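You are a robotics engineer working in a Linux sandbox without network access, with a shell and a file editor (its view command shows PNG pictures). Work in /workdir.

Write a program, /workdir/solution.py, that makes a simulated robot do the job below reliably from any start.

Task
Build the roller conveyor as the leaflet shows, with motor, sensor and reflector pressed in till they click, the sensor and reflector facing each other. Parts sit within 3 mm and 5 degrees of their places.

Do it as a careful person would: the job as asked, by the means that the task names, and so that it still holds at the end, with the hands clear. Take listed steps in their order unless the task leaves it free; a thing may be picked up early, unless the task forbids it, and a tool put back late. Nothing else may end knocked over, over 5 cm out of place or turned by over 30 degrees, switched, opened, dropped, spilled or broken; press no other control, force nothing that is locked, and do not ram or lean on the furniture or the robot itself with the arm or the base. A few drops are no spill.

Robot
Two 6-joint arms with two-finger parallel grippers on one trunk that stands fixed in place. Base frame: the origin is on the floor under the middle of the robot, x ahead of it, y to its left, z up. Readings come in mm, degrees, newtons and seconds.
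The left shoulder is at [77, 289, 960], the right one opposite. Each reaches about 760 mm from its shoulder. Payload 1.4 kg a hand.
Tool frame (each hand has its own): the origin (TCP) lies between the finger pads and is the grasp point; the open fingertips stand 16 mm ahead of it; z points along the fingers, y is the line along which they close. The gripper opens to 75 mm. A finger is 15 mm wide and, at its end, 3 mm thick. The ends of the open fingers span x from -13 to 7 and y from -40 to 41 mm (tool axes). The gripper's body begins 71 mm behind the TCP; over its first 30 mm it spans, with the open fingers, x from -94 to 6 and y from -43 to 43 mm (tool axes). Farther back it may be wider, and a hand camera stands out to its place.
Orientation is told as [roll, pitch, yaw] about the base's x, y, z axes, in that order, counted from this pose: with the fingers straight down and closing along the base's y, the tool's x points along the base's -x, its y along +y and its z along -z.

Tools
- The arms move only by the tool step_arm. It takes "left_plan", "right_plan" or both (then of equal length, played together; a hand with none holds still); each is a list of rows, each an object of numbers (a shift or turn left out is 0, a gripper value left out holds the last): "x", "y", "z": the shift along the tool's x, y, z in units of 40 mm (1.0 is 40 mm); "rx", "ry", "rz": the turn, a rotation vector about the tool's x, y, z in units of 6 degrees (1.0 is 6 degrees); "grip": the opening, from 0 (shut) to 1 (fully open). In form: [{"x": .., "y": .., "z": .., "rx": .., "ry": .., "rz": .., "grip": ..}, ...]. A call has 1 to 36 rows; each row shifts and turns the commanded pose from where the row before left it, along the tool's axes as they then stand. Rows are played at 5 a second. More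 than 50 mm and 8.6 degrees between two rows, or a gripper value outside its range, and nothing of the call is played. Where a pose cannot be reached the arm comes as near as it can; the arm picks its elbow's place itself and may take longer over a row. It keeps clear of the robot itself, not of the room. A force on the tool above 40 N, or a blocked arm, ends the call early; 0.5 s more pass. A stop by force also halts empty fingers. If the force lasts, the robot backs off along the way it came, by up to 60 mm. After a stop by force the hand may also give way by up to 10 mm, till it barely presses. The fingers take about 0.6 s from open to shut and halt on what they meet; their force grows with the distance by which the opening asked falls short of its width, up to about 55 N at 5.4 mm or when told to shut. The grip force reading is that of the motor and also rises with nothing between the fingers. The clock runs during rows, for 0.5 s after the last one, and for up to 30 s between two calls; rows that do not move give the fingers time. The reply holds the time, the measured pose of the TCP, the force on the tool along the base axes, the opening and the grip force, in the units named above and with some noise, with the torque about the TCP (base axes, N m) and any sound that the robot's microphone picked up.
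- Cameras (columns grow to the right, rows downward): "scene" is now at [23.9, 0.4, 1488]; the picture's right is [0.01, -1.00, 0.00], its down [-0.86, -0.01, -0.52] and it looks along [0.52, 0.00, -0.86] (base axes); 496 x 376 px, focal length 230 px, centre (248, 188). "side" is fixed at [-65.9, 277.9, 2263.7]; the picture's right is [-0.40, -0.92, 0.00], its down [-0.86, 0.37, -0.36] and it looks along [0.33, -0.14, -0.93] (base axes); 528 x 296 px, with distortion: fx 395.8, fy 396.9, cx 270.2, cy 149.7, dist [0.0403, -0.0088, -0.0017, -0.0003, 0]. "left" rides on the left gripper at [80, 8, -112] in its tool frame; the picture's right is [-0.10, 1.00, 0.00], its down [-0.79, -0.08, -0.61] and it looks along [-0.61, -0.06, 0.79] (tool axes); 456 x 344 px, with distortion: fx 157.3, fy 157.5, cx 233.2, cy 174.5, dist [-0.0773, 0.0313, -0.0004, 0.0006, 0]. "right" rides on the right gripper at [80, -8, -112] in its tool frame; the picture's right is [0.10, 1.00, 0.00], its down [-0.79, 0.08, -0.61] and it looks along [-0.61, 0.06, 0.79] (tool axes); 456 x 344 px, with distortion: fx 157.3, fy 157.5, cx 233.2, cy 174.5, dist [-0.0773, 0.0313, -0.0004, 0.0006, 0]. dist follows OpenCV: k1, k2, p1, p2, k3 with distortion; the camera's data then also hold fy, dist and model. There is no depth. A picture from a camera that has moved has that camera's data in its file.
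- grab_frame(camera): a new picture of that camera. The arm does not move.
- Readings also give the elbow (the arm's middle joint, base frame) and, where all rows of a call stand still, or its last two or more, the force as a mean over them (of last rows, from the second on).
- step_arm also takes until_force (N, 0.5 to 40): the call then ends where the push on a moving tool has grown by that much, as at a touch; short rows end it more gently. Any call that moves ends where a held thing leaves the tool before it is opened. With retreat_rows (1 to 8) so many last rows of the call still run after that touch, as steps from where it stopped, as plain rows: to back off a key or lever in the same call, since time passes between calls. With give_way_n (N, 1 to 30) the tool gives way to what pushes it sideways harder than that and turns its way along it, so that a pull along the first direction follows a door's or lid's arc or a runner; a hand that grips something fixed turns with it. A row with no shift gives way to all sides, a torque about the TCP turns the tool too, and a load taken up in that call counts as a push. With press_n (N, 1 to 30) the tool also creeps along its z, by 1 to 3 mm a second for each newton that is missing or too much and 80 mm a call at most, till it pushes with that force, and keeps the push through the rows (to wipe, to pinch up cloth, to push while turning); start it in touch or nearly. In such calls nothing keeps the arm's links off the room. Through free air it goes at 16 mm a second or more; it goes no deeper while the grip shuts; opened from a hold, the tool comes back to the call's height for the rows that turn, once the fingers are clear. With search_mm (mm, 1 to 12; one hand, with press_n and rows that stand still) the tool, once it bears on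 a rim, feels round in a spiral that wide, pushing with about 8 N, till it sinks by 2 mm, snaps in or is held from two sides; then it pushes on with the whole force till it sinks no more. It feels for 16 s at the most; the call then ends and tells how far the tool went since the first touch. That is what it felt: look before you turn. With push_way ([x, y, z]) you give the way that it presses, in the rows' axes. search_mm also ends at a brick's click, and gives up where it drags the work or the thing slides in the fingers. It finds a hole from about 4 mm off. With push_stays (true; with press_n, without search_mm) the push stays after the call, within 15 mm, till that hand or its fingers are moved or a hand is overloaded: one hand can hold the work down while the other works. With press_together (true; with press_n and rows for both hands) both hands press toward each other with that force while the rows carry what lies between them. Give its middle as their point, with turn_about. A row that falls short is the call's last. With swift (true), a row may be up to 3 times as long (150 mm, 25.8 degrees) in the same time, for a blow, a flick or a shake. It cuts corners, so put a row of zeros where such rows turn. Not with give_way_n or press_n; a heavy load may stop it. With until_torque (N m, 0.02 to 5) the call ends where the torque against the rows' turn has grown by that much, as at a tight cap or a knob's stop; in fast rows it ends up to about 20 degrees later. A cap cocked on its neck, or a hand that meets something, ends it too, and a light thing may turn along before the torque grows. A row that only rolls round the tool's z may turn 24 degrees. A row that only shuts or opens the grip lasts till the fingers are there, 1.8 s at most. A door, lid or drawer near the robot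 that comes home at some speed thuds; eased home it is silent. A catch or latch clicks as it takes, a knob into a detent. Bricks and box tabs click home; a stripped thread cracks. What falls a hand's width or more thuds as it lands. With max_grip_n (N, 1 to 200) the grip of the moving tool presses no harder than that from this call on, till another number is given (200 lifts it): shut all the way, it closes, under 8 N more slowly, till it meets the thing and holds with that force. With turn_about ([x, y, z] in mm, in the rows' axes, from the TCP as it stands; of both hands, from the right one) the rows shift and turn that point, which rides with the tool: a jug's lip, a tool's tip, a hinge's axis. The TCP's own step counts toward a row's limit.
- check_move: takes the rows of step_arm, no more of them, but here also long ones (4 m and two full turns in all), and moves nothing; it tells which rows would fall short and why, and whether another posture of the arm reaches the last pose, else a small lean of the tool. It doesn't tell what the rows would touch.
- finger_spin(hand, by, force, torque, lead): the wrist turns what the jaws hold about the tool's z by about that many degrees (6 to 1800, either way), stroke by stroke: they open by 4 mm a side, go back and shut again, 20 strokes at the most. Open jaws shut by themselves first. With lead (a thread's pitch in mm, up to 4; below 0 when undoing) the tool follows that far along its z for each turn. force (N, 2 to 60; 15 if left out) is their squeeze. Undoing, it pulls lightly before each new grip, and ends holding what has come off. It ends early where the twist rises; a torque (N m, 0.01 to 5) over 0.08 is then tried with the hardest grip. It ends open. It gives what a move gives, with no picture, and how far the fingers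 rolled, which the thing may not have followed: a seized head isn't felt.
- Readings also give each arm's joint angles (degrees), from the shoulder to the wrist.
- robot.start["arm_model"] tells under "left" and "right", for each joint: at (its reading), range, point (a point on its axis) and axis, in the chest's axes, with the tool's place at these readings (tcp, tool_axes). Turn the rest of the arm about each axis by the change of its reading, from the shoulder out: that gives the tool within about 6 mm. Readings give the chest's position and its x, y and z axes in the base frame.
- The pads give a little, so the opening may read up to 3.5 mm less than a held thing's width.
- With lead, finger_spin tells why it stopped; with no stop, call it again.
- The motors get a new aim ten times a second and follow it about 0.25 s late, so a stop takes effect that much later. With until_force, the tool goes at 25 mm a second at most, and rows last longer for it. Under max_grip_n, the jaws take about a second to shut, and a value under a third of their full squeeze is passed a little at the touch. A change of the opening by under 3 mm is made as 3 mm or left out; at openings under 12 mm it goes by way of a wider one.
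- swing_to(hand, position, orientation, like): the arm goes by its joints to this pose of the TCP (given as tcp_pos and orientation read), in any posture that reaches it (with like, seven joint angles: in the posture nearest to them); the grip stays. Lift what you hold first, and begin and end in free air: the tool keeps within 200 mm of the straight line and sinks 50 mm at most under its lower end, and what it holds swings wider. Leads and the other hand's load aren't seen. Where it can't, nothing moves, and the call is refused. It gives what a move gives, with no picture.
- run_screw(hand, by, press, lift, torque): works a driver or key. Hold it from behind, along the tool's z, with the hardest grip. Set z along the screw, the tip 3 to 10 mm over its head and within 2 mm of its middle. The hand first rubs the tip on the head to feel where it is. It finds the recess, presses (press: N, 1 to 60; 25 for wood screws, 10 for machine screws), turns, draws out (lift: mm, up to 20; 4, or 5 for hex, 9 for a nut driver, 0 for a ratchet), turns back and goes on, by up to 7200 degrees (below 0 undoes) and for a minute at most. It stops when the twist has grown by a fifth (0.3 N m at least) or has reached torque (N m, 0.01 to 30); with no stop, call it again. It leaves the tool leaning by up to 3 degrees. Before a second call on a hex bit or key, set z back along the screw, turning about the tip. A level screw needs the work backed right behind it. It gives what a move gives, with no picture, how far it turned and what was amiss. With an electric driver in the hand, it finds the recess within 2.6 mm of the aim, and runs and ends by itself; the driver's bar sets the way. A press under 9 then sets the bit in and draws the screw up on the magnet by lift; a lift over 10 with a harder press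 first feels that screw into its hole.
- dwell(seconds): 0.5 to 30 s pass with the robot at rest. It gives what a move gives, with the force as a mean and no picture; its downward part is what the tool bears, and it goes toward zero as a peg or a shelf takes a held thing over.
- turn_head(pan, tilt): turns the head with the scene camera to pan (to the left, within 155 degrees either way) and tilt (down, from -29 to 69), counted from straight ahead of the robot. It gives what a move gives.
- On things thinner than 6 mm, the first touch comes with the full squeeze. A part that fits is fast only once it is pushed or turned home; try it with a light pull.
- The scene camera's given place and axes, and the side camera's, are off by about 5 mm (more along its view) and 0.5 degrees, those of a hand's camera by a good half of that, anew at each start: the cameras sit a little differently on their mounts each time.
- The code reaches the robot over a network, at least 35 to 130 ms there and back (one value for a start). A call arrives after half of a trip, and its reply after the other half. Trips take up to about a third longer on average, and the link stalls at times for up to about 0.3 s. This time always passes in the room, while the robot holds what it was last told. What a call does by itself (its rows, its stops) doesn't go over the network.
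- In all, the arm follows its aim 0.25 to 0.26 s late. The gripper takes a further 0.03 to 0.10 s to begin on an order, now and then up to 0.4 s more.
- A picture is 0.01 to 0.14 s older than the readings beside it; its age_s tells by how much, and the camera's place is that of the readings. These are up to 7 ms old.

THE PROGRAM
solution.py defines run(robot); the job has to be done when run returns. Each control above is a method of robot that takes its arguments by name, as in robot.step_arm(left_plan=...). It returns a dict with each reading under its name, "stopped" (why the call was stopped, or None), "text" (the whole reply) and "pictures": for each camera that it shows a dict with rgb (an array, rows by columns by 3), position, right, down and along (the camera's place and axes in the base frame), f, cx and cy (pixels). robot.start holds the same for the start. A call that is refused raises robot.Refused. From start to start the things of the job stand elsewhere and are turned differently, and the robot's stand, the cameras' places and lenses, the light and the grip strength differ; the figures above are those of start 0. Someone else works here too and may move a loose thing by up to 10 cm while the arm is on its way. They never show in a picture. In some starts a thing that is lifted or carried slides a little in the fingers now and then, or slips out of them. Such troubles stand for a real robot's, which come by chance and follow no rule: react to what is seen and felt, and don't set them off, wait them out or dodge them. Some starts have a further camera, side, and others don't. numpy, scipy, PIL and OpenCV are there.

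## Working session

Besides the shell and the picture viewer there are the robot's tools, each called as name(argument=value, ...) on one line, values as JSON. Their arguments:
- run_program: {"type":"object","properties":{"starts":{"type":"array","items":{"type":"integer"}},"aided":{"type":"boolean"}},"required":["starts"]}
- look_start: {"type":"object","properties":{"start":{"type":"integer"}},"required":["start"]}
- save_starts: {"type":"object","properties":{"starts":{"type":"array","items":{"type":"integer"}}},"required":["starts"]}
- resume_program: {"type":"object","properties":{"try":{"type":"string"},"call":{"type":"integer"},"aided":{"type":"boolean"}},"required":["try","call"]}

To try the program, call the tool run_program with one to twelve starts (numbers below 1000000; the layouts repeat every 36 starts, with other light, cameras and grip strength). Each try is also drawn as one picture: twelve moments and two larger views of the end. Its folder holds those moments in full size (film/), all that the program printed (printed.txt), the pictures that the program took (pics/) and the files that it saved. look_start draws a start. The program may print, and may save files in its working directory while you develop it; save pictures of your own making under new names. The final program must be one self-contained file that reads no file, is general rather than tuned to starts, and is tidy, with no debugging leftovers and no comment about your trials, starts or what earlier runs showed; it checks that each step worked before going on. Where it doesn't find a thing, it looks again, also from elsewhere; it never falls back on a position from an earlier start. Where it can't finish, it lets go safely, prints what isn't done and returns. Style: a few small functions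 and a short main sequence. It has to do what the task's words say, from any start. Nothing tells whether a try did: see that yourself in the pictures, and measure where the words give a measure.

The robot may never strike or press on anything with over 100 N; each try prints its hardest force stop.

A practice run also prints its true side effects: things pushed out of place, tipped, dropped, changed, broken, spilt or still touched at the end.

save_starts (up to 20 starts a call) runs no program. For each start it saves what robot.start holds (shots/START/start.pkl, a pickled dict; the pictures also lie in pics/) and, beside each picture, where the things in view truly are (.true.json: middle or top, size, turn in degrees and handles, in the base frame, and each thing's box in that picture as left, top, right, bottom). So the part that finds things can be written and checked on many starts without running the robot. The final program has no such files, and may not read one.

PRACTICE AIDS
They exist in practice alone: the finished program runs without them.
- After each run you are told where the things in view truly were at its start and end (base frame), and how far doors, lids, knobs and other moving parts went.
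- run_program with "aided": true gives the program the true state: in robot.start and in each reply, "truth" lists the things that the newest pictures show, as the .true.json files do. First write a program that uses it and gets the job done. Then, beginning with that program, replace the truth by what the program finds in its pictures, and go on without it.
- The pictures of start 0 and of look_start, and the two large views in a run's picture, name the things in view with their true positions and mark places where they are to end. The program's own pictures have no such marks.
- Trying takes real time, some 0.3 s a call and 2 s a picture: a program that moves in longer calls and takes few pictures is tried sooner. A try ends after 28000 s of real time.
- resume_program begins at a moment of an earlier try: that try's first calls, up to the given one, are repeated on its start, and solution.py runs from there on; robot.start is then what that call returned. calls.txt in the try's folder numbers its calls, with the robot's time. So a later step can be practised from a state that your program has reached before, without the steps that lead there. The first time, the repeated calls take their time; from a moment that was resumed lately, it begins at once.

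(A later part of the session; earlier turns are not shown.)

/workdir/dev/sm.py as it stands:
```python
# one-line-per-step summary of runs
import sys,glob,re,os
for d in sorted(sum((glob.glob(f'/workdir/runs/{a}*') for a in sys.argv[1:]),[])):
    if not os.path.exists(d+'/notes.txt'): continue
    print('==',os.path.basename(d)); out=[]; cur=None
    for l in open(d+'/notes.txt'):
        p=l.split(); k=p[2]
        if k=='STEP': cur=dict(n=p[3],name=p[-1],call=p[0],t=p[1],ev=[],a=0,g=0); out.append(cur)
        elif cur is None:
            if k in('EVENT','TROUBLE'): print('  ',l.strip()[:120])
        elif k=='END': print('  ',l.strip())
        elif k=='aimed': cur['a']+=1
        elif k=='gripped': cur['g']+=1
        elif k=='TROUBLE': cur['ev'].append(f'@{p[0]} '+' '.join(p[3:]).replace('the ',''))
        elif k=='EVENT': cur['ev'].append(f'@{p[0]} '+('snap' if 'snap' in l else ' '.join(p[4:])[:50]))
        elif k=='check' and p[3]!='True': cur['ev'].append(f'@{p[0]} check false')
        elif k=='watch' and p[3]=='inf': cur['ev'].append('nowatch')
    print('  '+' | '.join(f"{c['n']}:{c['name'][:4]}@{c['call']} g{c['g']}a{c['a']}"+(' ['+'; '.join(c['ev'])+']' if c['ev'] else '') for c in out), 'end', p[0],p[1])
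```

run_program(starts=[1,4,7,8,9,11,13,14,16,17,27,31], aided=true)

```text
start 1: the program ran to its end; ended at 1163 s after 568 calls; force stops 0; side effects: none; picture: runs/028_start1/film.png
truly, at the start (base frame, mm): conveyor bed middle [348.0, 99.0, 752.0], turned 172.0 degrees; side frame middle [405.0, 369.0, 775.0], turned -85.0 degrees; guide rail middle [231.0, 402.0, 748.0], turned -79.0 degrees; side frame middle [592.0, 405.0, 775.0], turned 31.0 degrees; guide rail middle [284.0, 374.0, 748.0], turned -93.0 degrees; drive roller middle [296.0, -331.0, 759.0], turned -95.0 degrees; steel roller middle [478.0, -445.0, 751.0], turned -160.0 degrees; steel roller middle [352.0, -71.0, 751.0], turned -100.0 degrees; steel roller middle [191.0, -189.0, 751.0], turned 16.0 degrees; steel roller middle [420.0, -451.0, 751.0], turned -179.0 degrees; end stop middle [597.0, -336.0, 770.0], turned -125.0 degrees; gear motor middle [545.0, -232.0, 754.0], turned 54.0 degrees; light sensor middle [449.0, -193.0, 800.0], turned -104.0 degrees; reflector middle [433.0, -256.0, 800.0], turned -104.0 degrees; roller cradle middle [300.0, -286.0, 746.0], turned -95.0 degrees; post stand middle [440.0, -225.0, 749.0], turned -104.0 degrees
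truly, at the end (base frame, mm): conveyor bed middle [348.0, 99.0, 752.0], turned 172.0 degrees; side frame middle [340.0, 41.0, 786.0], turned -8.0 degrees; guide rail middle [231.0, 402.0, 748.0], turned -79.0 degrees; side frame middle [356.0, 156.0, 786.0], turned 172.0 degrees; guide rail middle [284.0, 374.0, 748.0], turned -93.0 degrees; drive roller middle [428.0, 87.0, 796.0], turned -8.0 degrees; steel roller middle [348.0, 99.0, 796.0], turned -8.0 degrees; steel roller middle [388.0, 94.0, 796.0], turned -8.0 degrees; steel roller middle [191.0, -189.0, 751.0], turned 16.0 degrees; steel roller middle [303.0, 104.0, 805.0], turned -12.0 degrees; end stop middle [597.0, -336.0, 770.0], turned -125.0 degrees; gear motor middle [427.0, 80.0, 768.0], turned 172.0 degrees; light sensor middle [449.0, -193.0, 800.0], turned -104.0 degrees; reflector middle [433.0, -256.0, 800.0], turned -104.0 degrees; conveyor leaflet middle [637.0, 75.0, 873.0], turned -86.0 degrees
not finished: 7 too many troubles

start 4: the program ran to its end; ended at 923 s after 432 calls; force stops 0; side effects: conv roller0 is still touched; picture: runs/028_start4/film.png
truly, at the start (base frame, mm): conveyor bed middle [512.0, 184.0, 752.0], turned -95.0 degrees; side frame middle [479.0, 522.0, 775.0], turned -91.0 degrees; guide rail middle [334.0, 362.0, 748.0], turned -79.0 degrees; side frame middle [609.0, 537.0, 775.0], turned -93.0 degrees; guide rail middle [533.0, 515.0, 748.0], turned -96.0 degrees; drive roller middle [514.0, -340.0, 751.0], turned 40.0 degrees; steel roller middle [415.0, -234.0, 759.0], turned -90.0 degrees; steel roller middle [415.0, -58.0, 759.0], turned -90.0 degrees; steel roller middle [306.0, -76.0, 751.0], turned -135.0 degrees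; steel roller middle [415.0, -146.0, 759.0], turned -90.0 degrees; end stop middle [562.0, -250.0, 770.0], turned -104.0 degrees; gear motor middle [573.0, -26.0, 754.0], turned 61.0 degrees; light sensor middle [560.0, -109.0, 800.0], turned -83.0 degrees; reflector middle [567.0, -174.0, 800.0], turned -83.0 degrees; roller cradle middle [415.0, -145.0, 746.0], turned -90.0 degrees; post stand middle [563.0, -142.0, 749.0], turned -83.0 degrees
truly, at the end (base frame, mm): conveyor bed middle [512.0, 184.0, 752.0], turned -95.0 degrees; side frame middle [570.0, 179.0, 786.0], turned 85.0 degrees; guide rail middle [334.0, 362.0, 748.0], turned -79.0 degrees; side frame middle [455.0, 189.0, 786.0], turned -95.0 degrees; guide rail middle [533.0, 515.0, 748.0], turned -96.0 degrees; drive roller middle [198.0, -558.0, 968.0], turned 30.0 degrees; steel roller middle [415.0, -234.0, 759.0], turned -90.0 degrees; steel roller middle [415.0, -58.0, 759.0], turned -90.0 degrees; steel roller middle [306.0, -76.0, 751.0], turned -135.0 degrees; steel roller middle [415.0, -146.0, 759.0], turned -90.0 degrees; end stop middle [562.0, -250.0, 770.0], turned -104.0 degrees; gear motor middle [527.0, 263.0, 768.0], turned -95.0 degrees; light sensor middle [560.0, -109.0, 800.0], turned -83.0 degrees; reflector middle [567.0, -174.0, 800.0], turned -83.0 degrees
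not finished: 3 too many troubles

start 7: the program ran to its end; ended at 1748 s after 886 calls; force stops 0; side effects: conv roller2 is still touched; picture: runs/028_start7/film.png
truly, at the start (base frame, mm): conveyor bed middle [468.0, 194.0, 752.0], turned -2.0 degrees; side frame middle [499.0, 461.0, 775.0], turned -89.0 degrees; guide rail middle [412.0, 429.0, 748.0], turned 88.0 degrees; side frame middle [694.0, 501.0, 775.0], turned -176.0 degrees; guide rail middle [306.0, 535.0, 748.0], turned 100.0 degrees; drive roller middle [329.0, -168.0, 751.0], turned -4.0 degrees; steel roller middle [279.0, -96.0, 751.0], turned -7.0 degrees; steel roller middle [639.0, -360.0, 751.0], turned 25.0 degrees; steel roller middle [530.0, -338.0, 751.0], turned -139.0 degrees; steel roller middle [668.0, -237.0, 751.0], turned -161.0 degrees; end stop middle [544.0, -228.0, 770.0], turned -104.0 degrees; gear motor middle [351.0, 20.0, 754.0], turned 142.0 degrees; light sensor middle [575.0, -79.0, 800.0], turned -112.0 degrees; reflector middle [550.0, -139.0, 800.0], turned -112.0 degrees; roller cradle middle [415.0, -145.0, 746.0], turned -90.0 degrees
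truly, at the end (base frame, mm): conveyor bed middle [468.0, 194.0, 752.0], turned -2.0 degrees; side frame middle [470.0, 252.0, 786.0], turned 178.0 degrees; guide rail middle [412.0, 429.0, 748.0], turned 88.0 degrees; side frame middle [465.0, 136.0, 786.0], turned -2.0 degrees; guide rail middle [306.0, 535.0, 748.0], turned 100.0 degrees; drive roller middle [388.0, 195.0, 796.0], turned -3.0 degrees; steel roller middle [428.0, 194.0, 796.0], turned -3.0 degrees; steel roller middle [190.0, -548.0, 1001.0], turned 39.0 degrees; steel roller middle [468.0, 195.0, 796.0], turned -3.0 degrees; steel roller middle [668.0, -237.0, 751.0], turned -161.0 degrees; end stop middle [544.0, -228.0, 770.0], turned -104.0 degrees; gear motor middle [389.0, 205.0, 768.0], turned -3.0 degrees; light sensor middle [575.0, -79.0, 800.0], turned -112.0 degrees; reflector middle [550.0, -139.0, 800.0], turned -112.0 degrees
not finished: 6 too many troubles

start 8: the program ran to its end; ended at 1628 s after 905 calls; force stops 0; side effects: none; picture: runs/028_start8/film.png
truly, at the start (base frame, mm): conveyor bed middle [431.0, 117.0, 752.0], turned 92.0 degrees; side frame middle [452.0, 419.0, 775.0], turned -87.0 degrees; guide rail middle [356.0, 455.0, 748.0], turned -78.0 degrees; side frame middle [529.0, 452.0, 775.0], turned -85.0 degrees; guide rail middle [257.0, 407.0, 748.0], turned 95.0 degrees; drive roller middle [377.0, -215.0, 759.0], turned -79.0 degrees; steel roller middle [373.0, -411.0, 751.0], turned -110.0 degrees; steel roller middle [252.0, -107.0, 751.0], turned 157.0 degrees; steel roller middle [360.0, -128.0, 759.0], turned -79.0 degrees; steel roller middle [588.0, -406.0, 751.0], turned 111.0 degrees; end stop middle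 [635.0, -282.0, 770.0], turned -80.0 degrees; gear motor middle [270.0, -223.0, 754.0], turned 127.0 degrees; light sensor middle [520.0, -82.0, 800.0], turned -113.0 degrees; reflector middle [494.0, -141.0, 800.0], turned -113.0 degrees; roller cradle middle [368.0, -170.0, 746.0], turned -79.0 degrees; post stand middle [507.0, -111.0, 749.0], turned -113.0 degrees
truly, at the end (base frame, mm): conveyor bed middle [431.0, 117.0, 752.0], turned 92.0 degrees; side frame middle [488.0, 119.0, 786.0], turned 91.0 degrees; guide rail middle [384.0, 116.0, 817.0], turned 91.0 degrees; side frame middle [373.0, 116.0, 786.0], turned -88.0 degrees; guide rail middle [477.0, 118.0, 817.0], turned -89.0 degrees; drive roller middle [434.0, 38.0, 796.0], turned -89.0 degrees; steel roller middle [433.0, 77.0, 796.0], turned -89.0 degrees; steel roller middle [430.0, 117.0, 796.0], turned 91.0 degrees; steel roller middle [429.0, 198.0, 796.0], turned 91.0 degrees; steel roller middle [430.0, 158.0, 796.0], turned 91.0 degrees; end stop middle [427.0, 223.0, 807.0], turned 91.0 degrees; gear motor middle [425.0, 37.0, 768.0], turned 91.0 degrees; light sensor middle [517.0, 160.0, 803.0], turned 91.0 degrees; reflector middle [342.0, 155.0, 803.0], turned 92.0 degrees
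built 158

start 9: the program ran to its end; ended at 1069 s after 527 calls; force stops 0; side effects: none; picture: runs/028_start9/film.png
truly, at the start (base frame, mm): conveyor bed middle [405.0, 108.0, 752.0], turned -82.0 degrees; side frame middle [442.0, 400.0, 775.0], turned -73.0 degrees; guide rail middle [292.0, 435.0, 748.0], turned 112.0 degrees; side frame middle [559.0, 485.0, 775.0], turned -80.0 degrees; guide rail middle [197.0, 319.0, 748.0], turned 90.0 degrees; drive roller middle [215.0, -258.0, 751.0], turned 165.0 degrees; steel roller middle [239.0, 10.0, 751.0], turned 5.0 degrees; steel roller middle [345.0, -140.0, 759.0], turned -98.0 degrees; steel roller middle [555.0, -408.0, 751.0], turned 19.0 degrees; steel roller middle [333.0, -227.0, 759.0], turned -98.0 degrees; end stop middle [456.0, -301.0, 770.0], turned -76.0 degrees; gear motor middle [629.0, -187.0, 754.0], turned -68.0 degrees; light sensor middle [489.0, -111.0, 800.0], turned -88.0 degrees; reflector middle [491.0, -176.0, 800.0], turned -88.0 degrees; roller cradle middle [333.0, -226.0, 746.0], turned -98.0 degrees; conveyor leaflet middle [683.0, 101.0, 873.0], turned -84.0 degrees
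truly, at the end (base frame, mm): conveyor bed middle [405.0, 108.0, 752.0], turned -82.0 degrees; side frame middle [462.0, 115.0, 786.0], turned 98.0 degrees; guide rail middle [450.0, 113.0, 817.0], turned -82.0 degrees; side frame middle [348.0, 99.0, 786.0], turned -82.0 degrees; guide rail middle [197.0, 319.0, 748.0], turned 90.0 degrees; drive roller middle [395.0, 186.0, 796.0], turned 98.0 degrees; steel roller middle [399.0, 146.0, 796.0], turned 98.0 degrees; steel roller middle [415.0, 28.0, 796.0], turned -82.0 degrees; steel roller middle [404.0, 107.0, 796.0], turned 98.0 degrees; steel roller middle [411.0, 67.0, 796.0], turned -82.0 degrees; end stop middle [456.0, -301.0, 770.0], turned -76.0 degrees; gear motor middle [402.0, 188.0, 768.0], turned -82.0 degrees; light sensor middle [489.0, -111.0, 800.0], turned -88.0 degrees; reflector middle [491.0, -176.0, 800.0], turned -88.0 degrees; roller cradle middle [333.0, -228.0, 746.0], turned -98.0 degrees
not finished: 9 too many troubles

start 11: the program ran to its end; ended at 1420 s after 763 calls; force stops 0; side effects: none; picture: runs/028_start11/film.png
truly, at the start (base frame, mm): conveyor bed middle [432.0, 131.0, 752.0], turned -175.0 degrees; side frame middle [443.0, 404.0, 775.0], turned -90.0 degrees; guide rail middle [312.0, 452.0, 748.0], turned 87.0 degrees; side frame middle [631.0, 379.0, 775.0], turned 146.0 degrees; guide rail middle [356.0, 389.0, 748.0], turned -91.0 degrees; drive roller middle [348.0, -280.0, 759.0], turned -95.0 degrees; steel roller middle [502.0, -59.0, 751.0], turned -12.0 degrees; steel roller middle [446.0, -174.0, 751.0], turned 175.0 degrees; steel roller middle [330.0, -457.0, 751.0], turned 36.0 degrees; steel roller middle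 [387.0, -33.0, 751.0], turned -69.0 degrees; end stop middle [460.0, -397.0, 770.0], turned -113.0 degrees; gear motor middle [239.0, -211.0, 754.0], turned -76.0 degrees; light sensor middle [531.0, -219.0, 800.0], turned -87.0 degrees; reflector middle [533.0, -284.0, 800.0], turned -87.0 degrees; roller cradle middle [352.0, -235.0, 746.0], turned -95.0 degrees; post stand middle [532.0, -252.0, 749.0], turned -87.0 degrees
truly, at the end (base frame, mm): conveyor bed middle [432.0, 131.0, 752.0], turned -175.0 degrees; side frame middle [437.0, 73.0, 786.0], turned 5.0 degrees; guide rail middle [428.0, 177.0, 817.0], turned 5.0 degrees; side frame middle [427.0, 189.0, 786.0], turned -175.0 degrees; guide rail middle [436.0, 85.0, 817.0], turned -175.0 degrees; drive roller middle [512.0, 137.0, 796.0], turned 5.0 degrees; steel roller middle [432.0, 130.0, 796.0], turned 5.0 degrees; steel roller middle [352.0, 123.0, 796.0], turned -175.0 degrees; steel roller middle [472.0, 133.0, 796.0], turned -175.0 degrees; steel roller middle [392.0, 126.0, 796.0], turned 5.0 degrees; end stop middle [326.0, 121.0, 807.0], turned 5.0 degrees; gear motor middle [512.0, 130.0, 768.0], turned -176.0 degrees; light sensor middle [385.0, 215.0, 803.0], turned -175.0 degrees; reflector middle [400.0, 40.0, 803.0], turned -175.0 degrees; roller cradle middle [352.0, -235.0, 746.0], turned -95.0 degrees
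built 135

start 13: the program ran to its end; ended at 520 s after 227 calls; force stops 0; side effects: conv side1 is still touched; picture: runs/028_start13/film.png
truly, at the start (base frame, mm): conveyor bed middle [274.0, 180.0, 752.0], turned -93.0 degrees; side frame middle [390.0, 471.0, 775.0], turned -86.0 degrees; guide rail middle [284.0, 453.0, 748.0], turned 72.0 degrees; side frame middle [596.0, 495.0, 775.0], turned -170.0 degrees; guide rail middle [211.0, 534.0, 748.0], turned 94.0 degrees; drive roller middle [221.0, -46.0, 751.0], turned 163.0 degrees; steel roller middle [634.0, -211.0, 751.0], turned -103.0 degrees; steel roller middle [322.0, -346.0, 751.0], turned 60.0 degrees; steel roller middle [504.0, 22.0, 751.0], turned 47.0 degrees; steel roller middle [628.0, -127.0, 751.0], turned 76.0 degrees; end stop middle [496.0, -281.0, 770.0], turned -113.0 degrees; gear motor middle [480.0, 130.0, 754.0], turned -53.0 degrees; light sensor middle [466.0, -112.0, 800.0], turned -99.0 degrees; reflector middle [455.0, -176.0, 800.0], turned -99.0 degrees; roller cradle middle [315.0, -145.0, 746.0], turned -90.0 degrees; conveyor leaflet middle [670.0, 151.0, 873.0], turned -92.0 degrees
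truly, at the end (base frame, mm): conveyor bed middle [274.0, 180.0, 752.0], turned -93.0 degrees; side frame middle [331.0, 177.0, 786.0], turned 87.0 degrees; guide rail middle [284.0, 453.0, 748.0], turned 72.0 degrees; side frame middle [565.0, 469.0, 906.0], turned -171.0 degrees; guide rail middle [211.0, 534.0, 748.0], turned 94.0 degrees; drive roller middle [221.0, -46.0, 751.0], turned 163.0 degrees; steel roller middle [634.0, -211.0, 751.0], turned -103.0 degrees; steel roller middle [322.0, -346.0, 751.0], turned 60.0 degrees; steel roller middle [504.0, 22.0, 751.0], turned 47.0 degrees; steel roller middle [628.0, -127.0, 751.0], turned 76.0 degrees; end stop middle [496.0, -281.0, 770.0], turned -113.0 degrees; gear motor middle [286.0, 259.0, 768.0], turned -93.0 degrees; light sensor middle [466.0, -112.0, 800.0], turned -99.0 degrees; reflector middle [455.0, -176.0, 800.0], turned -99.0 degrees; conveyor leaflet middle [670.0, 151.0, 873.0], turned -92.0 degrees
not finished: 2 too many troubles

start 14: the program ran to its end; ended at 1581 s after 897 calls; force stops 0; side effects: conv mirror is still touched; picture: runs/028_start14/film.png
truly, at the start (base frame, mm): conveyor bed middle [515.0, 98.0, 752.0], turned -92.0 degrees; side frame middle [455.0, 451.0, 775.0], turned -108.0 degrees; guide rail middle [359.0, 254.0, 748.0], turned -91.0 degrees; side frame middle [725.0, 411.0, 775.0], turned -17.0 degrees; guide rail middle [296.0, 242.0, 748.0], turned 84.0 degrees; drive roller middle [292.0, -74.0, 751.0], turned 158.0 degrees; steel roller middle [396.0, -413.0, 751.0], turned -56.0 degrees; steel roller middle [327.0, 57.0, 751.0], turned -13.0 degrees; steel roller middle [420.0, -146.0, 759.0], turned -79.0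 degrees; steel roller middle [312.0, -194.0, 751.0], turned 24.0 degrees; end stop middle [608.0, -381.0, 770.0], turned -77.0 degrees; gear motor middle [726.0, -323.0, 754.0], turned -48.0 degrees; light sensor middle [546.0, -202.0, 800.0], turned -90.0 degrees; reflector middle [546.0, -267.0, 800.0], turned -90.0 degrees; roller cradle middle [428.0, -188.0, 746.0], turned -79.0 degrees; post stand middle [546.0, -234.0, 749.0], turned -90.0 degrees
truly, at the end (base frame, mm): conveyor bed middle [515.0, 98.0, 752.0], turned -92.0 degrees; side frame middle [570.0, 96.0, 787.0], turned 88.0 degrees; guide rail middle [556.0, 96.0, 817.0], turned -92.0 degrees; side frame middle [457.0, 100.0, 786.0], turned -92.0 degrees; guide rail middle [468.0, 99.0, 817.0], turned 89.0 degrees; drive roller middle [515.0, 178.0, 796.0], turned -92.0 degrees; steel roller middle [513.0, 98.0, 796.0], turned -92.0 degrees; steel roller middle [511.0, 58.0, 796.0], turned -92.0 degrees; steel roller middle [510.0, 18.0, 796.0], turned -92.0 degrees; steel roller middle [514.0, 138.0, 796.0], turned 88.0 degrees; end stop middle [510.0, -8.0, 807.0], turned -92.0 degrees; gear motor middle [525.0, 178.0, 768.0], turned -91.0 degrees; light sensor middle [426.0, 61.0, 803.0], turned -92.0 degrees; reflector middle [90.0, 64.0, 896.0], turned -14.0 degrees; roller cradle middle [428.0, -189.0, 746.0], turned -79.0 degrees
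not finished: 12 too many troubles

start 16: the program ran to its end; ended at 1496 s after 806 calls; force stops 0; side effects: none; picture: runs/028_start16/film.png
truly, at the start (base frame, mm): conveyor bed middle [385.0, 33.0, 752.0], turned 178.0 degrees; side frame middle [444.0, 334.0, 775.0], turned -88.0 degrees; guide rail middle [263.0, 292.0, 748.0], turned -91.0 degrees; side frame middle [625.0, 334.0, 775.0], turned 1.0 degrees; guide rail middle [349.0, 361.0, 748.0], turned -105.0 degrees; drive roller middle [702.0, -272.0, 751.0], turned -110.0 degrees; steel roller middle [241.0, -194.0, 751.0], turned -19.0 degrees; steel roller middle [479.0, -150.0, 751.0], turned 164.0 degrees; steel roller middle [419.0, -517.0, 751.0], turned -40.0 degrees; steel roller middle [368.0, -296.0, 759.0], turned -89.0 degrees; end stop middle [629.0, -410.0, 770.0], turned -126.0 degrees; gear motor middle [356.0, -142.0, 754.0], turned -157.0 degrees; light sensor middle [489.0, -278.0, 800.0], turned -88.0 degrees; reflector middle [491.0, -343.0, 800.0], turned -88.0 degrees; roller cradle middle [368.0, -294.0, 746.0], turned -89.0 degrees; post stand middle [489.0, -310.0, 749.0], turned -88.0 degrees
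truly, at the end (base frame, mm): conveyor bed middle [385.0, 33.0, 752.0], turned 178.0 degrees; side frame middle [383.0, -25.0, 786.0], turned -2.0 degrees; guide rail middle [387.0, 79.0, 817.0], turned 178.0 degrees; side frame middle [387.0, 91.0, 786.0], turned 178.0 degrees; guide rail middle [383.0, -13.0, 817.0], turned 178.0 degrees; drive roller middle [465.0, 31.0, 796.0], turned -2.0 degrees; steel roller middle [385.0, 34.0, 796.0], turned -2.0 degrees; steel roller middle [425.0, 32.0, 796.0], turned 178.0 degrees; steel roller middle [345.0, 36.0, 796.0], turned -2.0 degrees; steel roller middle [305.0, 37.0, 796.0], turned -2.0 degrees; end stop middle [279.0, 38.0, 807.0], turned -2.0 degrees; gear motor middle [465.0, 21.0, 768.0], turned 177.0 degrees; light sensor middle [349.0, 122.0, 803.0], turned 177.0 degrees; reflector middle [342.0, -54.0, 803.0], turned 177.0 degrees; roller cradle middle [368.0, -295.0, 746.0], turned -89.0 degrees; post stand middle [488.0, -310.0, 749.0], turned -88.0 degrees
built 143

start 17: the program ran to its end; ended at 1470 s after 764 calls; force stops 0; side effects: none; picture: runs/028_start17/film.png
truly, at the start (base frame, mm): conveyor bed middle [454.0, 113.0, 752.0], turned -167.0 degrees; side frame middle [520.0, 423.0, 775.0], turned -86.0 degrees; guide rail middle [362.0, 455.0, 748.0], turned -96.0 degrees; side frame middle [607.0, 412.0, 775.0], turned -83.0 degrees; guide rail middle [449.0, 422.0, 748.0], turned -97.0 degrees; drive roller middle [296.0, -162.0, 751.0], turned -24.0 degrees; steel roller middle [405.0, -248.0, 759.0], turned -93.0 degrees; steel roller middle [415.0, -72.0, 759.0], turned -93.0 degrees; steel roller middle [708.0, -277.0, 751.0], turned -171.0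 degrees; steel roller middle [427.0, -472.0, 751.0], turned 5.0 degrees; end stop middle [575.0, -364.0, 770.0], turned -95.0 degrees; gear motor middle [585.0, -107.0, 754.0], turned -81.0 degrees; light sensor middle [516.0, -81.0, 800.0], turned -89.0 degrees; reflector middle [517.0, -146.0, 800.0], turned -89.0 degrees; roller cradle middle [410.0, -158.0, 746.0], turned -93.0 degrees; post stand middle [516.0, -113.0, 749.0], turned -89.0 degrees
truly, at the end (base frame, mm): conveyor bed middle [454.0, 113.0, 752.0], turned -167.0 degrees; side frame middle [466.0, 56.0, 786.0], turned 13.0 degrees; guide rail middle [444.0, 159.0, 817.0], turned -167.0 degrees; side frame middle [441.0, 170.0, 786.0], turned -167.0 degrees; guide rail middle [464.0, 68.0, 817.0], turned -167.0 degrees; drive roller middle [531.0, 131.0, 796.0], turned 13.0 degrees; steel roller middle [454.0, 112.0, 796.0], turned 13.0 degrees; steel roller middle [415.0, 104.0, 796.0], turned -167.0 degrees; steel roller middle [376.0, 94.0, 796.0], turned -167.0 degrees; steel roller middle [492.0, 121.0, 796.0], turned -167.0 degrees; end stop middle [350.0, 88.0, 807.0], turned 13.0 degrees; gear motor middle [534.0, 123.0, 768.0], turned -168.0 degrees; light sensor middle [396.0, 190.0, 803.0], turned -167.0 degrees; reflector middle [434.0, 19.0, 803.0], turned -168.0 degrees
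built 163

start 27: the program ran to its end; ended at 2087 s after 1187 calls; force stops 1, the hardest at 41 N; side effects: conv rail0 is still touched; picture: runs/028_start27/film.png
truly, at the start (base frame, mm): conveyor bed middle [520.0, 163.0, 752.0], turned -91.0 degrees; side frame middle [480.0, 471.0, 775.0], turned -86.0 degrees; guide rail middle [325.0, 469.0, 748.0], turned 53.0 degrees; side frame middle [590.0, 443.0, 775.0], turned -77.0 degrees; guide rail middle [423.0, 515.0, 748.0], turned 94.0 degrees; drive roller middle [425.0, -186.0, 759.0], turned -84.0 degrees; steel roller middle [598.0, -329.0, 751.0], turned 93.0 degrees; steel roller middle [303.0, 13.0, 751.0], turned 27.0 degrees; steel roller middle [321.0, -171.0, 751.0], turned -172.0 degrees; steel roller middle [488.0, -366.0, 751.0], turned 22.0 degrees; end stop middle [569.0, -277.0, 770.0], turned -101.0 degrees; gear motor middle [626.0, -110.0, 754.0], turned 111.0 degrees; light sensor middle [536.0, -96.0, 800.0], turned -89.0 degrees; reflector middle [537.0, -161.0, 800.0], turned -89.0 degrees; roller cradle middle [421.0, -141.0, 746.0], turned -84.0 degrees
truly, at the end (base frame, mm): conveyor bed middle [520.0, 162.0, 752.0], turned -91.0 degrees; side frame middle [575.0, 162.0, 787.0], turned 89.0 degrees; guide rail middle [563.0, 164.0, 859.0], turned 88.0 degrees; side frame middle [462.0, 163.0, 786.0], turned -91.0 degrees; guide rail middle [370.0, 354.0, 748.0], turned 59.0 degrees; drive roller middle [519.0, 243.0, 796.0], turned -91.0 degrees; steel roller middle [516.0, 82.0, 796.0], turned 89.0 degrees; steel roller middle [519.0, 202.0, 796.0], turned 89.0 degrees; steel roller middle [518.0, 162.0, 796.0], turned -91.0 degrees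; steel roller middle [517.0, 123.0, 796.0], turned 89.0 degrees; end stop middle [569.0, -277.0, 770.0], turned -101.0 degrees; gear motor middle [529.0, 242.0, 768.0], turned -90.0 degrees; light sensor middle [536.0, -96.0, 800.0], turned -89.0 degrees; reflector middle [537.0, -161.0, 800.0], turned -89.0 degrees; conveyor leaflet middle [767.0, 99.0, 873.0], turned -92.0 degrees; roller cradle middle [442.0, -147.0, 746.0], turned -103.0 degrees
not finished: 8 too many troubles

start 31: the program ran to its end; ended at 1625 s after 857 calls; force stops 0; side effects: none; picture: runs/028_start31/film.png
truly, at the start (base frame, mm): conveyor bed middle [443.0, -8.0, 752.0], turned 157.0 degrees; side frame middle [451.0, 367.0, 775.0], turned -102.0 degrees; guide rail middle [356.0, 332.0, 748.0], turned 80.0 degrees; side frame middle [703.0, 390.0, 775.0], turned -39.0 degrees; guide rail middle [293.0, 281.0, 748.0], turned -87.0 degrees; drive roller middle [301.0, -276.0, 751.0], turned 179.0 degrees; steel roller middle [656.0, -470.0, 751.0], turned -46.0 degrees; steel roller middle [372.0, -492.0, 751.0], turned 51.0 degrees; steel roller middle [707.0, -290.0, 751.0], turned 25.0 degrees; steel roller middle [415.0, -296.0, 759.0], turned -90.0 degrees; end stop middle [589.0, -391.0, 770.0], turned -92.0 degrees; gear motor middle [503.0, -456.0, 754.0], turned 2.0 degrees; light sensor middle [531.0, -269.0, 800.0], turned -77.0 degrees; reflector middle [545.0, -332.0, 800.0], turned -77.0 degrees; roller cradle middle [415.0, -295.0, 746.0], turned -90.0 degrees; post stand middle [538.0, -300.0, 749.0], turned -77.0 degrees
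truly, at the end (base frame, mm): conveyor bed middle [491.0, 75.0, 752.0], turned 156.0 degrees; side frame middle [467.0, 22.0, 786.0], turned -23.0 degrees; guide rail middle [472.0, 33.0, 817.0], turned -23.0 degrees; side frame middle [513.0, 128.0, 786.0], turned 157.0 degrees; guide rail middle [509.0, 118.0, 817.0], turned -23.0 degrees; drive roller middle [564.0, 42.0, 796.0], turned 157.0 degrees; steel roller middle [453.0, 90.0, 796.0], turned -23.0 degrees; steel roller middle [527.0, 59.0, 796.0], turned 157.0 degrees; steel roller middle [417.0, 107.0, 796.0], turned 157.0 degrees; steel roller middle [490.0, 74.0, 796.0], turned -24.0 degrees; end stop middle [394.0, 119.0, 807.0], turned -24.0 degrees; gear motor middle [561.0, 36.0, 768.0], turned 157.0 degrees; light sensor middle [489.0, 171.0, 803.0], turned 157.0 degrees; reflector middle [419.0, 11.0, 803.0], turned 156.0 degrees; roller cradle middle [415.0, -297.0, 746.0], turned -90.0 degrees
built 166
```

```bash
cd /workdir/dev; python sm.py 028 | sed 's/| [0-9]*:[a-z]*@[0-9]* g1a[12] \(\[@[0-9]* snap\] \)\?/|/g' | cut -c1-900
```

```text
== 028_start1
  0:moto@46 g2a3 [@143 [stopped in row 5 (right hand): the arm was blocke; @168 snap] || 2:fram@223 g2a1 ||||[nowatch] | 7:roll@529 g0a0 [@533 something has been moved; @562 [right hand out of reach, approached as far as the; @562 right arm was held up; @565 [right hand out of reach, approached as far as the; @565 right arm was held up; @566 [right hand out of reach, approached as far as the; @566 right arm was held up; @567 [right hand out of reach, approached as far as the; @567 right arm was held up; @568 [right hand out of reach, approached as far as the; @568 right arm was held up] end 568 1163s
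== 028_start11
   763 1420s END motor 0.4,-0.5,-0.3 y179 t0 |  frame 0.1,0.7,-0.1 y-0 t0 |  frame -0.1,-0.7,-0.1 y0 t0 | roller -0.2,1.0,-0.3 y0 t15 | roller -0.0,1.5,-0.3 y0 t15 | roller 0.1,1.0,-0.3 y0 t45 | roller 0.3,1.5,-0.3 y0 t15 | roller 0.4,1.0,-0.3 y0 t15 | e rail 0.0,0.2,-0.4 y0 t0 | e rail -0.0,-0.2,-0.4 y0 t0 | d stop 0.5,0.7,-0.6 y0 t0 | sensor -0.5,0.2,-0.3 y0 t0 | lector -0.2,-0.1,-0.3 y0 t0
  0:moto@48 g2a1 [@114 snap] ||[@171 something has been moved] || 4:roll@264 g1a4 |||[nowatch] |[@517 no way to grasp guide rail] ||| 11:sens@651 g2a1 [@711 snap] |end 763 1420s
== 028_start13
   16 55s EVENT step_arm [left hand out of reach, approached as far as the arm can: row 30 (row 30: the arm would meet the 
  0:moto@51 g3a1 [@149 snap] || 2:fram@198 g1a0 [@217 [left hand out of reach, approached as far as the ; @217 left arm was held up; @219 [left hand out of reach, approached as far as the ; @219 left arm was held up; @221 [left hand out of reach, approached as far as the ; @221 left arm was held up; @223 [left hand out of reach, approached as far as the ; @223 left arm was held up; @225 [left hand out of reach, approached as far as the ; @225 left arm was held up; @227 [left hand out of reach, approached as far as the ; @227 left arm was held up] end 227 520s
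== 028_start14
  0:moto@45 g3a1 [@132 snap] |||| 4:roll@284 g2a2 [@296 [stopped in row 7 (right hand): the held thing lef; @296 right arm was held up] |||||| 10:stop@572 g1a4 || 12:refl@691 g2a6 [@827 [stopped in row 6 (right hand): the arm was blocke; @828 [stopped in row 10 (right hand): the arm was block; @829 [stopped in row 9 (right hand): the arm was blocke; @882 reflector does not go in; @889 [right hand out of reach, approached as far as the; @889 right arm was held up; @891 [right hand out of reach, approached as far as the; @891 right arm was held up; @893 [right hand out of reach, approached as far as the; @893 right arm was held up; @895 [right hand out of reach, approached as far as the; @895 right arm was held up; @897 [right hand out of reach, approached as far as the; @897 right arm was held up] end 897 1581s
== 028_start16
   806 1496s END motor -0.4,0.7,-0.3 y179 t0 |  frame -0.0,0.5,-0.1 y0 t0 |  frame 0.0,-0.5,-0.1 y0 t0 | roller -0.0,-0.8,-0.3 y0 t15 | roller -0.0,-0.4,-0.3 y0 t15 | roller 0.0,-1.0,-0.3 y0 t15 | roller 0.1,-1.6,-0.3 y0 t75 | roller 0.1,-1.2,-0.3 y0 t15 | e rail 0.4,0.0,-0.4 y0 t0 | e rail -0.4,-0.0,-0.4 y0 t0 | d stop 0.1,-1.3,-0.6 y0 t0 | sensor -0.9,0.3,-0.3 y-1 t0 | lector -0.1,0.4,-0.3 y-1 t0
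  0:moto@48 g2a2 [@144 snap] || 2:fram@196 g2a1 |||| 6:roll@414 g1a6 ||||||end 806 1496s
== 028_start17
   764 1470s END motor -0.2,-0.2,-0.3 y179 t0 |  frame 1.1,0.7,-0.1 y-0 t0 |  frame -0.2,-1.0,-0.1 y0 t0 | roller 0.9,-0.2,-0.3 y0 t15 | roller 1.2,0.8,-0.3 y0 t45 | roller 0.2,1.0,-0.3 y0 t15 | roller 0.0,-0.0,-0.3 y0 t6 | roller 0.3,1.0,-0.3 y0 t165 | e rail 0.4,0.1,-0.4 y0 t0 | e rail -0.6,-1.1,-0.4 y0 t0 | d stop 1.0,1.0,-0.6 y0 t0 | sensor -0.8,-0.1,-0.3 y0 t0 | lector 0.6,-0.9,-0.3 y-1 t0
  0:moto@46 g3a2 [@172 snap] |||||[@359 something has been moved] | 6:roll@424 g4a2 [@446 steel roller is not in fingers as it should be] | 7:roll@502 g4a1 [@522 steel roller is not in fingers as it should be] |||||end 764 1470s
== 028_start27
  0:moto@46 g2a3 [@155 [stopped in row 6 (left hand): the arm was blocked; nowatch; @179 snap] ||| 3:roll@275 g1a6 ||||| 8:rail@601 g2a36 [@700 guide rail does not go in; @792 guide rail does not go in; @884 guide rail does not go in; @972 guide rail does not go in; @1066 guide rail does not go in; @1187 guide rail does not go in] end 1187 2087s
== 028_start31
   857 1625s END motor 0.2,-1.3,-0.3 y-179 t0 |  frame 0.4,0.7,-0.1 y1 t0 |  frame 1.5,0.1,-0.1 y1 t0 | roller -0.1,0.5,-0.3 y1 t15 | roller 0.6,-0.0,-0.3 y1 t15 | roller 0.5,1.3,-0.3 y0 t15 | roller 0.8,1.8,-0.3 y1 t15 | roller 0.6,0.9,-0.3 y1 t15 | e rail 0.3,0.1,-0.4 y1 t0 | e rail 1.0,-0.6,-0.4 y1 t0 | d stop 0.5,-0.7,-0.6 y0 t0 | sensor 0.9,1.1,-0.3 y1 t0 | lector -0.3,-0.2,-0.3 y0 t0
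  0:moto@44 g4a1 [@120 bed is not where it was; @167 snap] || 2:fram@224 g2a1 | 3:roll@287 g1a4 | 4:roll@370 g1a4 |||||| 10:stop@677 g1a3 | 11:sens@762 g2a1 [@817 snap] |end 857 1625s
== 028_start4
  0:moto@48 g1a9 [nowatch; nowatch; @228 motor does not go in; @302 snap] ||| 3:roll@401 g1a0 [@414 no way to put drive roller down; @420 no way to put drive roller down; @423 no way to put drive roller down; @426 no way to put drive roller down; @429 no way to put drive roller down; @432 no way to put drive roller down] end 432 923s
== 028_start7
  0:moto@47 g3a13 [@239 motor does not go in; @384 motor does not go in; @431 snap] || 2:fram@476 g2a2 ||| 5:roll@631 g1a8 | 6:roll@761 g1a6 [@866 bed is not where it was; @874 no way to put steel roller down; @877 no way to put steel roller down; @880 no way to put steel roller down; @883 no way to put steel roller down; @886 no way to put steel roller down] end 886 1748s
== 028_start8
   905 1627s END motor 0.3,0.3,-0.3 y179 t0 |  frame 1.0,0.5,-0.1 y0 t0 |  frame 0.0,0.5,-0.1 y-1 t0 | roller 0.9,-0.2,-0.3 y-1 t15 | roller -0.0,-0.6,-0.3 y-1 t15 | roller 0.0,1.0,-0.3 y-1 t15 | roller 1.0,-0.4,-0.3 y-1 t15 | roller 1.0,-0.8,-0.3 y-1 t45 | e rail 0.6,1.0,-0.4 y-1 t0 | e rail -0.6,-0.0,-0.4 y-1 t0 | d stop 0.1,0.3,-0.6 y-1 t0 | sensor -0.0,0.6,-0.3 y-1 t0 | lector 1.1,-0.4,-0.3 y0 t0
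  0:moto@48 g3a1 [@142 snap] |[@150 side frame is not where it was] ||||| 6:roll@387 g1a11 |||| 10:stop@700 g2a2 [@703 something has been moved] | 11:sens@778 g2a1 [@839 snap] | 12:refl@843 g2a1 [@898 snap] end 905 1627s
== 028_start9
  0:moto@48 g3a1 [@144 snap] ||||||||| 9:rail@489 g0a0 [@492 no way to grasp guide rail; @499 no way to grasp guide rail; @506 no way to grasp guide rail; @513 no way to grasp guide rail; @520 no way to grasp guide rail; @527 no way to grasp guide rail] end 527 1068s
```

```bash
cd /workdir/runs; for s in 1 13 14; do grep "EVENT.*out of reach" 028_start$s/notes.txt | head -3 | cut -c1-330; done; grep -A12 "^217 " 028_start13/trace.txt | head -30 | cut -c1-150; grep -B8 -m1 "^217 .*EVENT" 028_start13/notes.txt | cut -c1-140
```

```text
562 1154s EVENT step_arm [right hand out of reach, approached as far as the arm can: row 10 (row 10: the arm would meet the robot's body; short by 9.0 mm and 0.0 degrees)]
565 1158s EVENT step_arm [right hand out of reach, approached as far as the arm can: row 2 (row 2: joint 4 at its end (1 is at the shoulder); short by 11.0 mm and 0.0 degrees)]
566 1158s EVENT step_arm [right hand out of reach, approached as far as the arm can: row 1 (row 1: joint 4 at its end (1 is at the shoulder); short by 5.0 mm and 3.0 degrees)]
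16 55s EVENT step_arm [left hand out of reach, approached as far as the arm can: row 30 (row 30: the arm would meet the robot's body; short by 6.0 mm and 0.0 degrees)]
217 511s EVENT step_arm [left hand out of reach, approached as far as the arm can: row 9 (row 9: the arm can't take that pose from this posture; short by 13.0 mm and 0.0 degrees)]
219 513s EVENT step_arm [left hand out of reach, approached as far as the arm can: row 1 (row 1: the arm can't take that pose from this posture; short by 34.0 mm and 5.0 degrees)]
889 1570s EVENT step_arm [right hand out of reach, approached as far as the arm can: row 30 (row 30: the arm is stretched; short by 10.0 mm and 2.0 degrees)]
891 1571s EVENT step_arm [right hand out of reach, approached as far as the arm can: row 1 (row 1: the arm is stretched; short by 9.0 mm and 2.0 degrees)]
893 1576s EVENT step_arm [right hand out of reach, approached as far as the arm can: row 16 (row 16: joint 6 at its end (1 is at the shoulder); short by 42.0 mm and 7.0 degrees)]
217 l 36 q 20.07 65.20 -73.20 -6.10 -5.10 -7.50 lag -54.42 -18.81 16.63 -0.02 22.11 105.15 bias 0.01 -0.18 0.44 -0.58 -0.01 -0.01 F [-0.1, 0.1, -3.6] 
[[ 20.2  60.1 -43.6 -36.9  -5.2  -8. ]
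 [ 20.6  62.9 -45.4 -34.   -5.2  -7.9]
 [ 20.6  61.3 -46.6 -32.6  -5.2  -7.9]
 [ 20.6  61.1 -48.8 -30.4  -5.2  -7.9]
 [ 20.   61.1 -52.  -27.1  -5.2  -7.9]
 [ 20.   64.8 -56.4 -23.4  -5.2  -7.9]
 [ 20.   65.5 -60.8 -19.7  -5.2  -7.3]
 [ 20.   61.6 -59.1 -18.4  -5.2  -7.3]
 [ 20.   57.8 -57.4 -17.   -5.2  -7.3]
 [ 19.9  54.9 -59.6 -13.3  -5.2  -7.3]
 [ 19.9  51.7 -59.6 -10.1  -5.2  -7.2]
 [ 19.9  49.  -57.9  -7.8  -5.2  -7.2]
211 501s nudge [2.4 0.4 2.0] [0.0 0.2 -0.0] [0.00 -0.41 0.00 -0.29 -0.17 0.00]
212 501s close 0 0.78 221.43 [0.2 0.0 1.6 -0.1 -0.2 -0.0]
212 501s close 0 0.73 698.19 [-1.2 -0.2 1.7 -0.0 -0.1 -0.0]
212 501s twins [0.68 0.35] [0 0] [2.83 1.54]
213 503s nudge [-1.9 -0.7 0.9] [-0.1 0.5 -0.0] [0.00 -0.25 0.00 0.68 0.00 0.00]
214 504s gripped 5.90 6 [1.8 0.1 1.4 -0.3 0.9 -0.1]
216 506s load 0.77 0 [-0.1 -0.2 0.3 0.1 -0.1 0.0] 5.90
216 506s detour inf 6.69
217 511s EVENT step_arm [left hand out of reach, approached as far as the arm can: row 9 (row 9: the arm can't take that pose from this post
```

```bash
cd /workdir/runs; grep "^[0-9]* l" 028_start13/trace.txt | awk '($1>=14 && $1<=22) || ($1>=203 && $1<=227)' | cut -c1-150; grep "^21[79] \|^22[13] " 028_start13/calls.txt | cut -c1-200;  grep -A40 "^217 " 028_start13/trace.txt | tail -28 | head -8
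```

```text
14 l 5 q -56.78 17.40 19.45 -25.43 8.49 -42.88 lag -0.43 0.56 0.76 -0.54 0.71 0.23 bias 0.05 0.06 -0.05 0.01 -0.01 -0.04 F [1.0, 1.5, 1.6] w 75.0
16 l 33 q -30.86 -17.98 52.18 -49.71 -1.77 4.82 lag -0.31 1.92 3.10 -4.32 -0.37 0.47 bias 0.05 0.06 -0.01 0.04 0.04 -0.04 F [0.1, 0.4, 1.9] w 75.0
18 l 29 q -29.13 24.11 7.10 -23.25 -2.67 3.33 lag 0.37 1.71 2.60 -2.97 -0.56 -0.37 bias 0.05 0.06 -0.01 0.04 0.04 -0.04 F [-1.2, -0.4, 2.1] w 75.0
20 l 25 q -20.10 0.32 37.37 -39.20 5.67 83.91 lag 0.69 -0.02 2.88 -3.53 0.57 0.63 bias -0.01 0.38 1.62 -2.11 0.04 0.03 F [5.0, -2.5, 0.4] w 75.0
22 l 36 q -32.71 -2.96 38.97 -37.34 -6.73 -42.24 lag -0.93 -0.04 2.81 -2.54 -0.82 -1.14 bias 0.08 0.70 1.90 -2.66 0.01 0.07 F [3.9, -1.1, -0.4] w 75.0
204 l 11 q 20.48 65.27 -47.34 -34.51 -4.89 -7.91 lag 0.59 -2.65 4.73 -4.12 -0.76 -0.52 bias 0.09 -1.59 7.46 -4.49 -0.02 -0.09 F [10.7, 2.9, 0.1] w 25.
205 l 5 q 20.48 63.78 -46.08 -36.93 -4.86 -7.80 lag 0.09 -2.66 4.45 -3.90 -0.11 -0.16 bias 0.09 -1.41 5.71 -4.10 -0.08 -0.06 F [5.4, 1.6, -0.3] w 25.6
206 l 2 q 20.48 63.79 -46.14 -36.88 -4.86 -7.81 lag 0.09 -3.18 5.49 -4.67 -0.07 -0.05 bias 0.09 -1.31 5.43 -3.77 -0.08 -0.06 F [5.1, 2.0, -1.4] w 25.6
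207 l 2 q 20.48 63.65 -45.88 -37.10 -4.87 -7.81 lag 0.09 -3.01 5.16 -4.42 -0.06 -0.06 bias 0.09 -1.31 5.43 -3.80 -0.08 -0.06 F [5.4, 1.8, -1.3] w 25.6
209 l 7 q 20.65 65.08 -42.40 -40.65 -5.21 -7.92 lag 0.44 1.60 2.79 -3.23 -0.56 0.04 bias 0.09 -1.39 5.43 -3.80 -0.08 -0.06 F [2.6, -0.9, 2.3] w 25.6
210 l 5 q 20.65 65.17 -42.00 -42.24 -5.25 -7.84 lag 0.04 -0.59 3.37 -3.97 -0.79 -0.14 bias 0.04 -0.50 3.77 -3.32 -0.03 -0.06 F [-1.5, -1.2, -0.3] w 25
211 l 2 q 20.65 64.57 -41.41 -43.35 -5.23 -7.87 lag 0.04 -1.80 3.17 -3.13 -0.82 -0.03 bias 0.04 -0.50 3.77 -3.33 -0.03 -0.06 F [10.1, 3.4, -0.3] w 25.
213 l 3 q 20.65 63.87 -40.32 -43.23 -5.16 -7.89 lag 0.04 -1.61 2.84 -1.87 -0.21 -0.04 bias 0.04 -0.42 3.77 -3.01 -0.03 -0.06 F [8.3, 2.7, -1.9] w 25.6
214 l 2 q 20.65 63.80 -40.19 -43.30 -5.16 -7.89 lag 0.04 -1.54 2.71 -1.81 -0.21 -0.03 bias 0.04 -0.30 3.77 -2.74 -0.03 -0.06 F [3.7, 1.6, 0.4] w 5.9
215 l 9 q 20.54 63.11 -44.85 -34.42 -5.12 -7.86 lag -0.36 -3.02 1.21 -2.53 -0.08 -0.10 bias 0.04 -0.30 3.77 -2.74 -0.03 -0.06 F [-1.4, 0.1, -5.3] w 5.
217 l 36 q 20.07 65.20 -73.20 -6.10 -5.10 -7.50 lag -54.42 -18.81 16.63 -0.02 22.11 105.15 bias 0.01 -0.18 0.44 -0.58 -0.01 -0.01 F [-0.1, 0.1, -3.6] 
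218 l 2 q 20.07 64.67 -73.02 -5.71 -5.02 -7.51 lag -54.42 -18.28 16.45 -0.41 22.03 105.16 bias 0.01 -0.18 0.44 -0.58 -0.01 -0.01 F [1.0, 0.8, -3.7] w 
219 l 30 q 20.07 65.00 -73.80 -5.30 -5.10 -7.50 lag 42.54 -52.65 71.78 -7.70 4.67 8.82 bias 0.00 -0.04 0.09 -0.12 -0.00 -0.00 F [-0.4, 0.0, -3.8] w 5.
220 l 2 q 20.07 65.00 -73.90 -5.30 -5.10 -7.50 lag 42.54 -52.65 71.88 -7.70 4.67 8.82 bias 0.00 -0.04 0.09 -0.12 -0.00 -0.00 F [0.2, 1.1, -4.9] w 5.9
221 l 28 q 19.97 65.00 -73.80 -5.40 -5.10 -7.50 lag 42.64 -52.62 71.71 -7.50 4.67 8.83 bias 0.00 -0.01 0.02 -0.02 -0.00 -0.00 F [-0.7, 0.8, -2.8] w 5.
222 l 2 q 19.97 65.00 -73.80 -5.40 -5.10 -7.50 lag 42.64 -52.62 71.71 -7.50 4.67 8.83 bias 0.00 -0.01 0.02 -0.02 -0.00 -0.00 F [0.4, 0.2, -4.0] w 5.9
223 l 28 q 19.47 64.80 -73.50 -5.60 -5.00 -7.50 lag 43.14 -52.41 71.40 -7.28 4.57 8.83 bias 0.00 -0.00 0.00 -0.00 -0.00 -0.00 F [0.7, 0.6, -3.5] w 5.9
224 l 2 q 19.47 64.80 -73.50 -5.60 -5.00 -7.50 lag 43.14 -52.41 71.40 -7.28 4.57 8.83 bias 0.00 -0.00 0.00 -0.00 -0.00 -0.00 F [-0.1, 1.0, -4.4] w 5.9
225 l 28 q 19.27 64.80 -73.60 -5.50 -5.00 -7.50 lag 43.34 -52.41 71.50 -7.38 4.57 8.83 bias 0.00 -0.00 0.00 -0.00 -0.00 -0.00 F [0.6, 0.5, -4.0] w 5.9
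226 l 2 q 19.27 64.80 -73.60 -5.50 -5.00 -7.50 lag 43.34 -52.41 71.50 -7.38 4.57 8.83 bias 0.00 -0.00 0.00 -0.00 -0.00 -0.00 F [1.0, 1.2, -4.0] w 5.9
227 l 28 q 18.93 64.95 -73.94 -5.37 -5.06 -7.53 lag 43.67 -52.56 71.83 -7.51 4.63 8.86 bias 0.00 -0.00 0.00 -0.00 -0.00 -0.00 F [0.0, 0.6, -3.6] w 5.9
217 511.3 s step_arm
219 513.0 s step_arm
221 514.8 s step_arm
223 516.6 s step_arm
 [ 19.9  47.4 -57.7  -6.4  -5.2  -7.2]
 [ 19.9  46.9 -57.6  -6.1  -5.2  -7.2]
 [ 19.9  46.6 -57.1  -6.1  -4.5  -6.9]
 [ 20.9  45.6 -55.5  -6.1  -4.3  -6.1]
 [ 21.   43.9 -52.6  -6.1  -4.1  -4.8]
 [ 21.1  41.4 -48.4  -7.4  -3.7  -2.8]
 [ 21.3  38.2 -43.1  -7.4  -3.2  -0.2]
 [ 21.5  34.3 -36.5  -7.5  -2.6   2.9]
```

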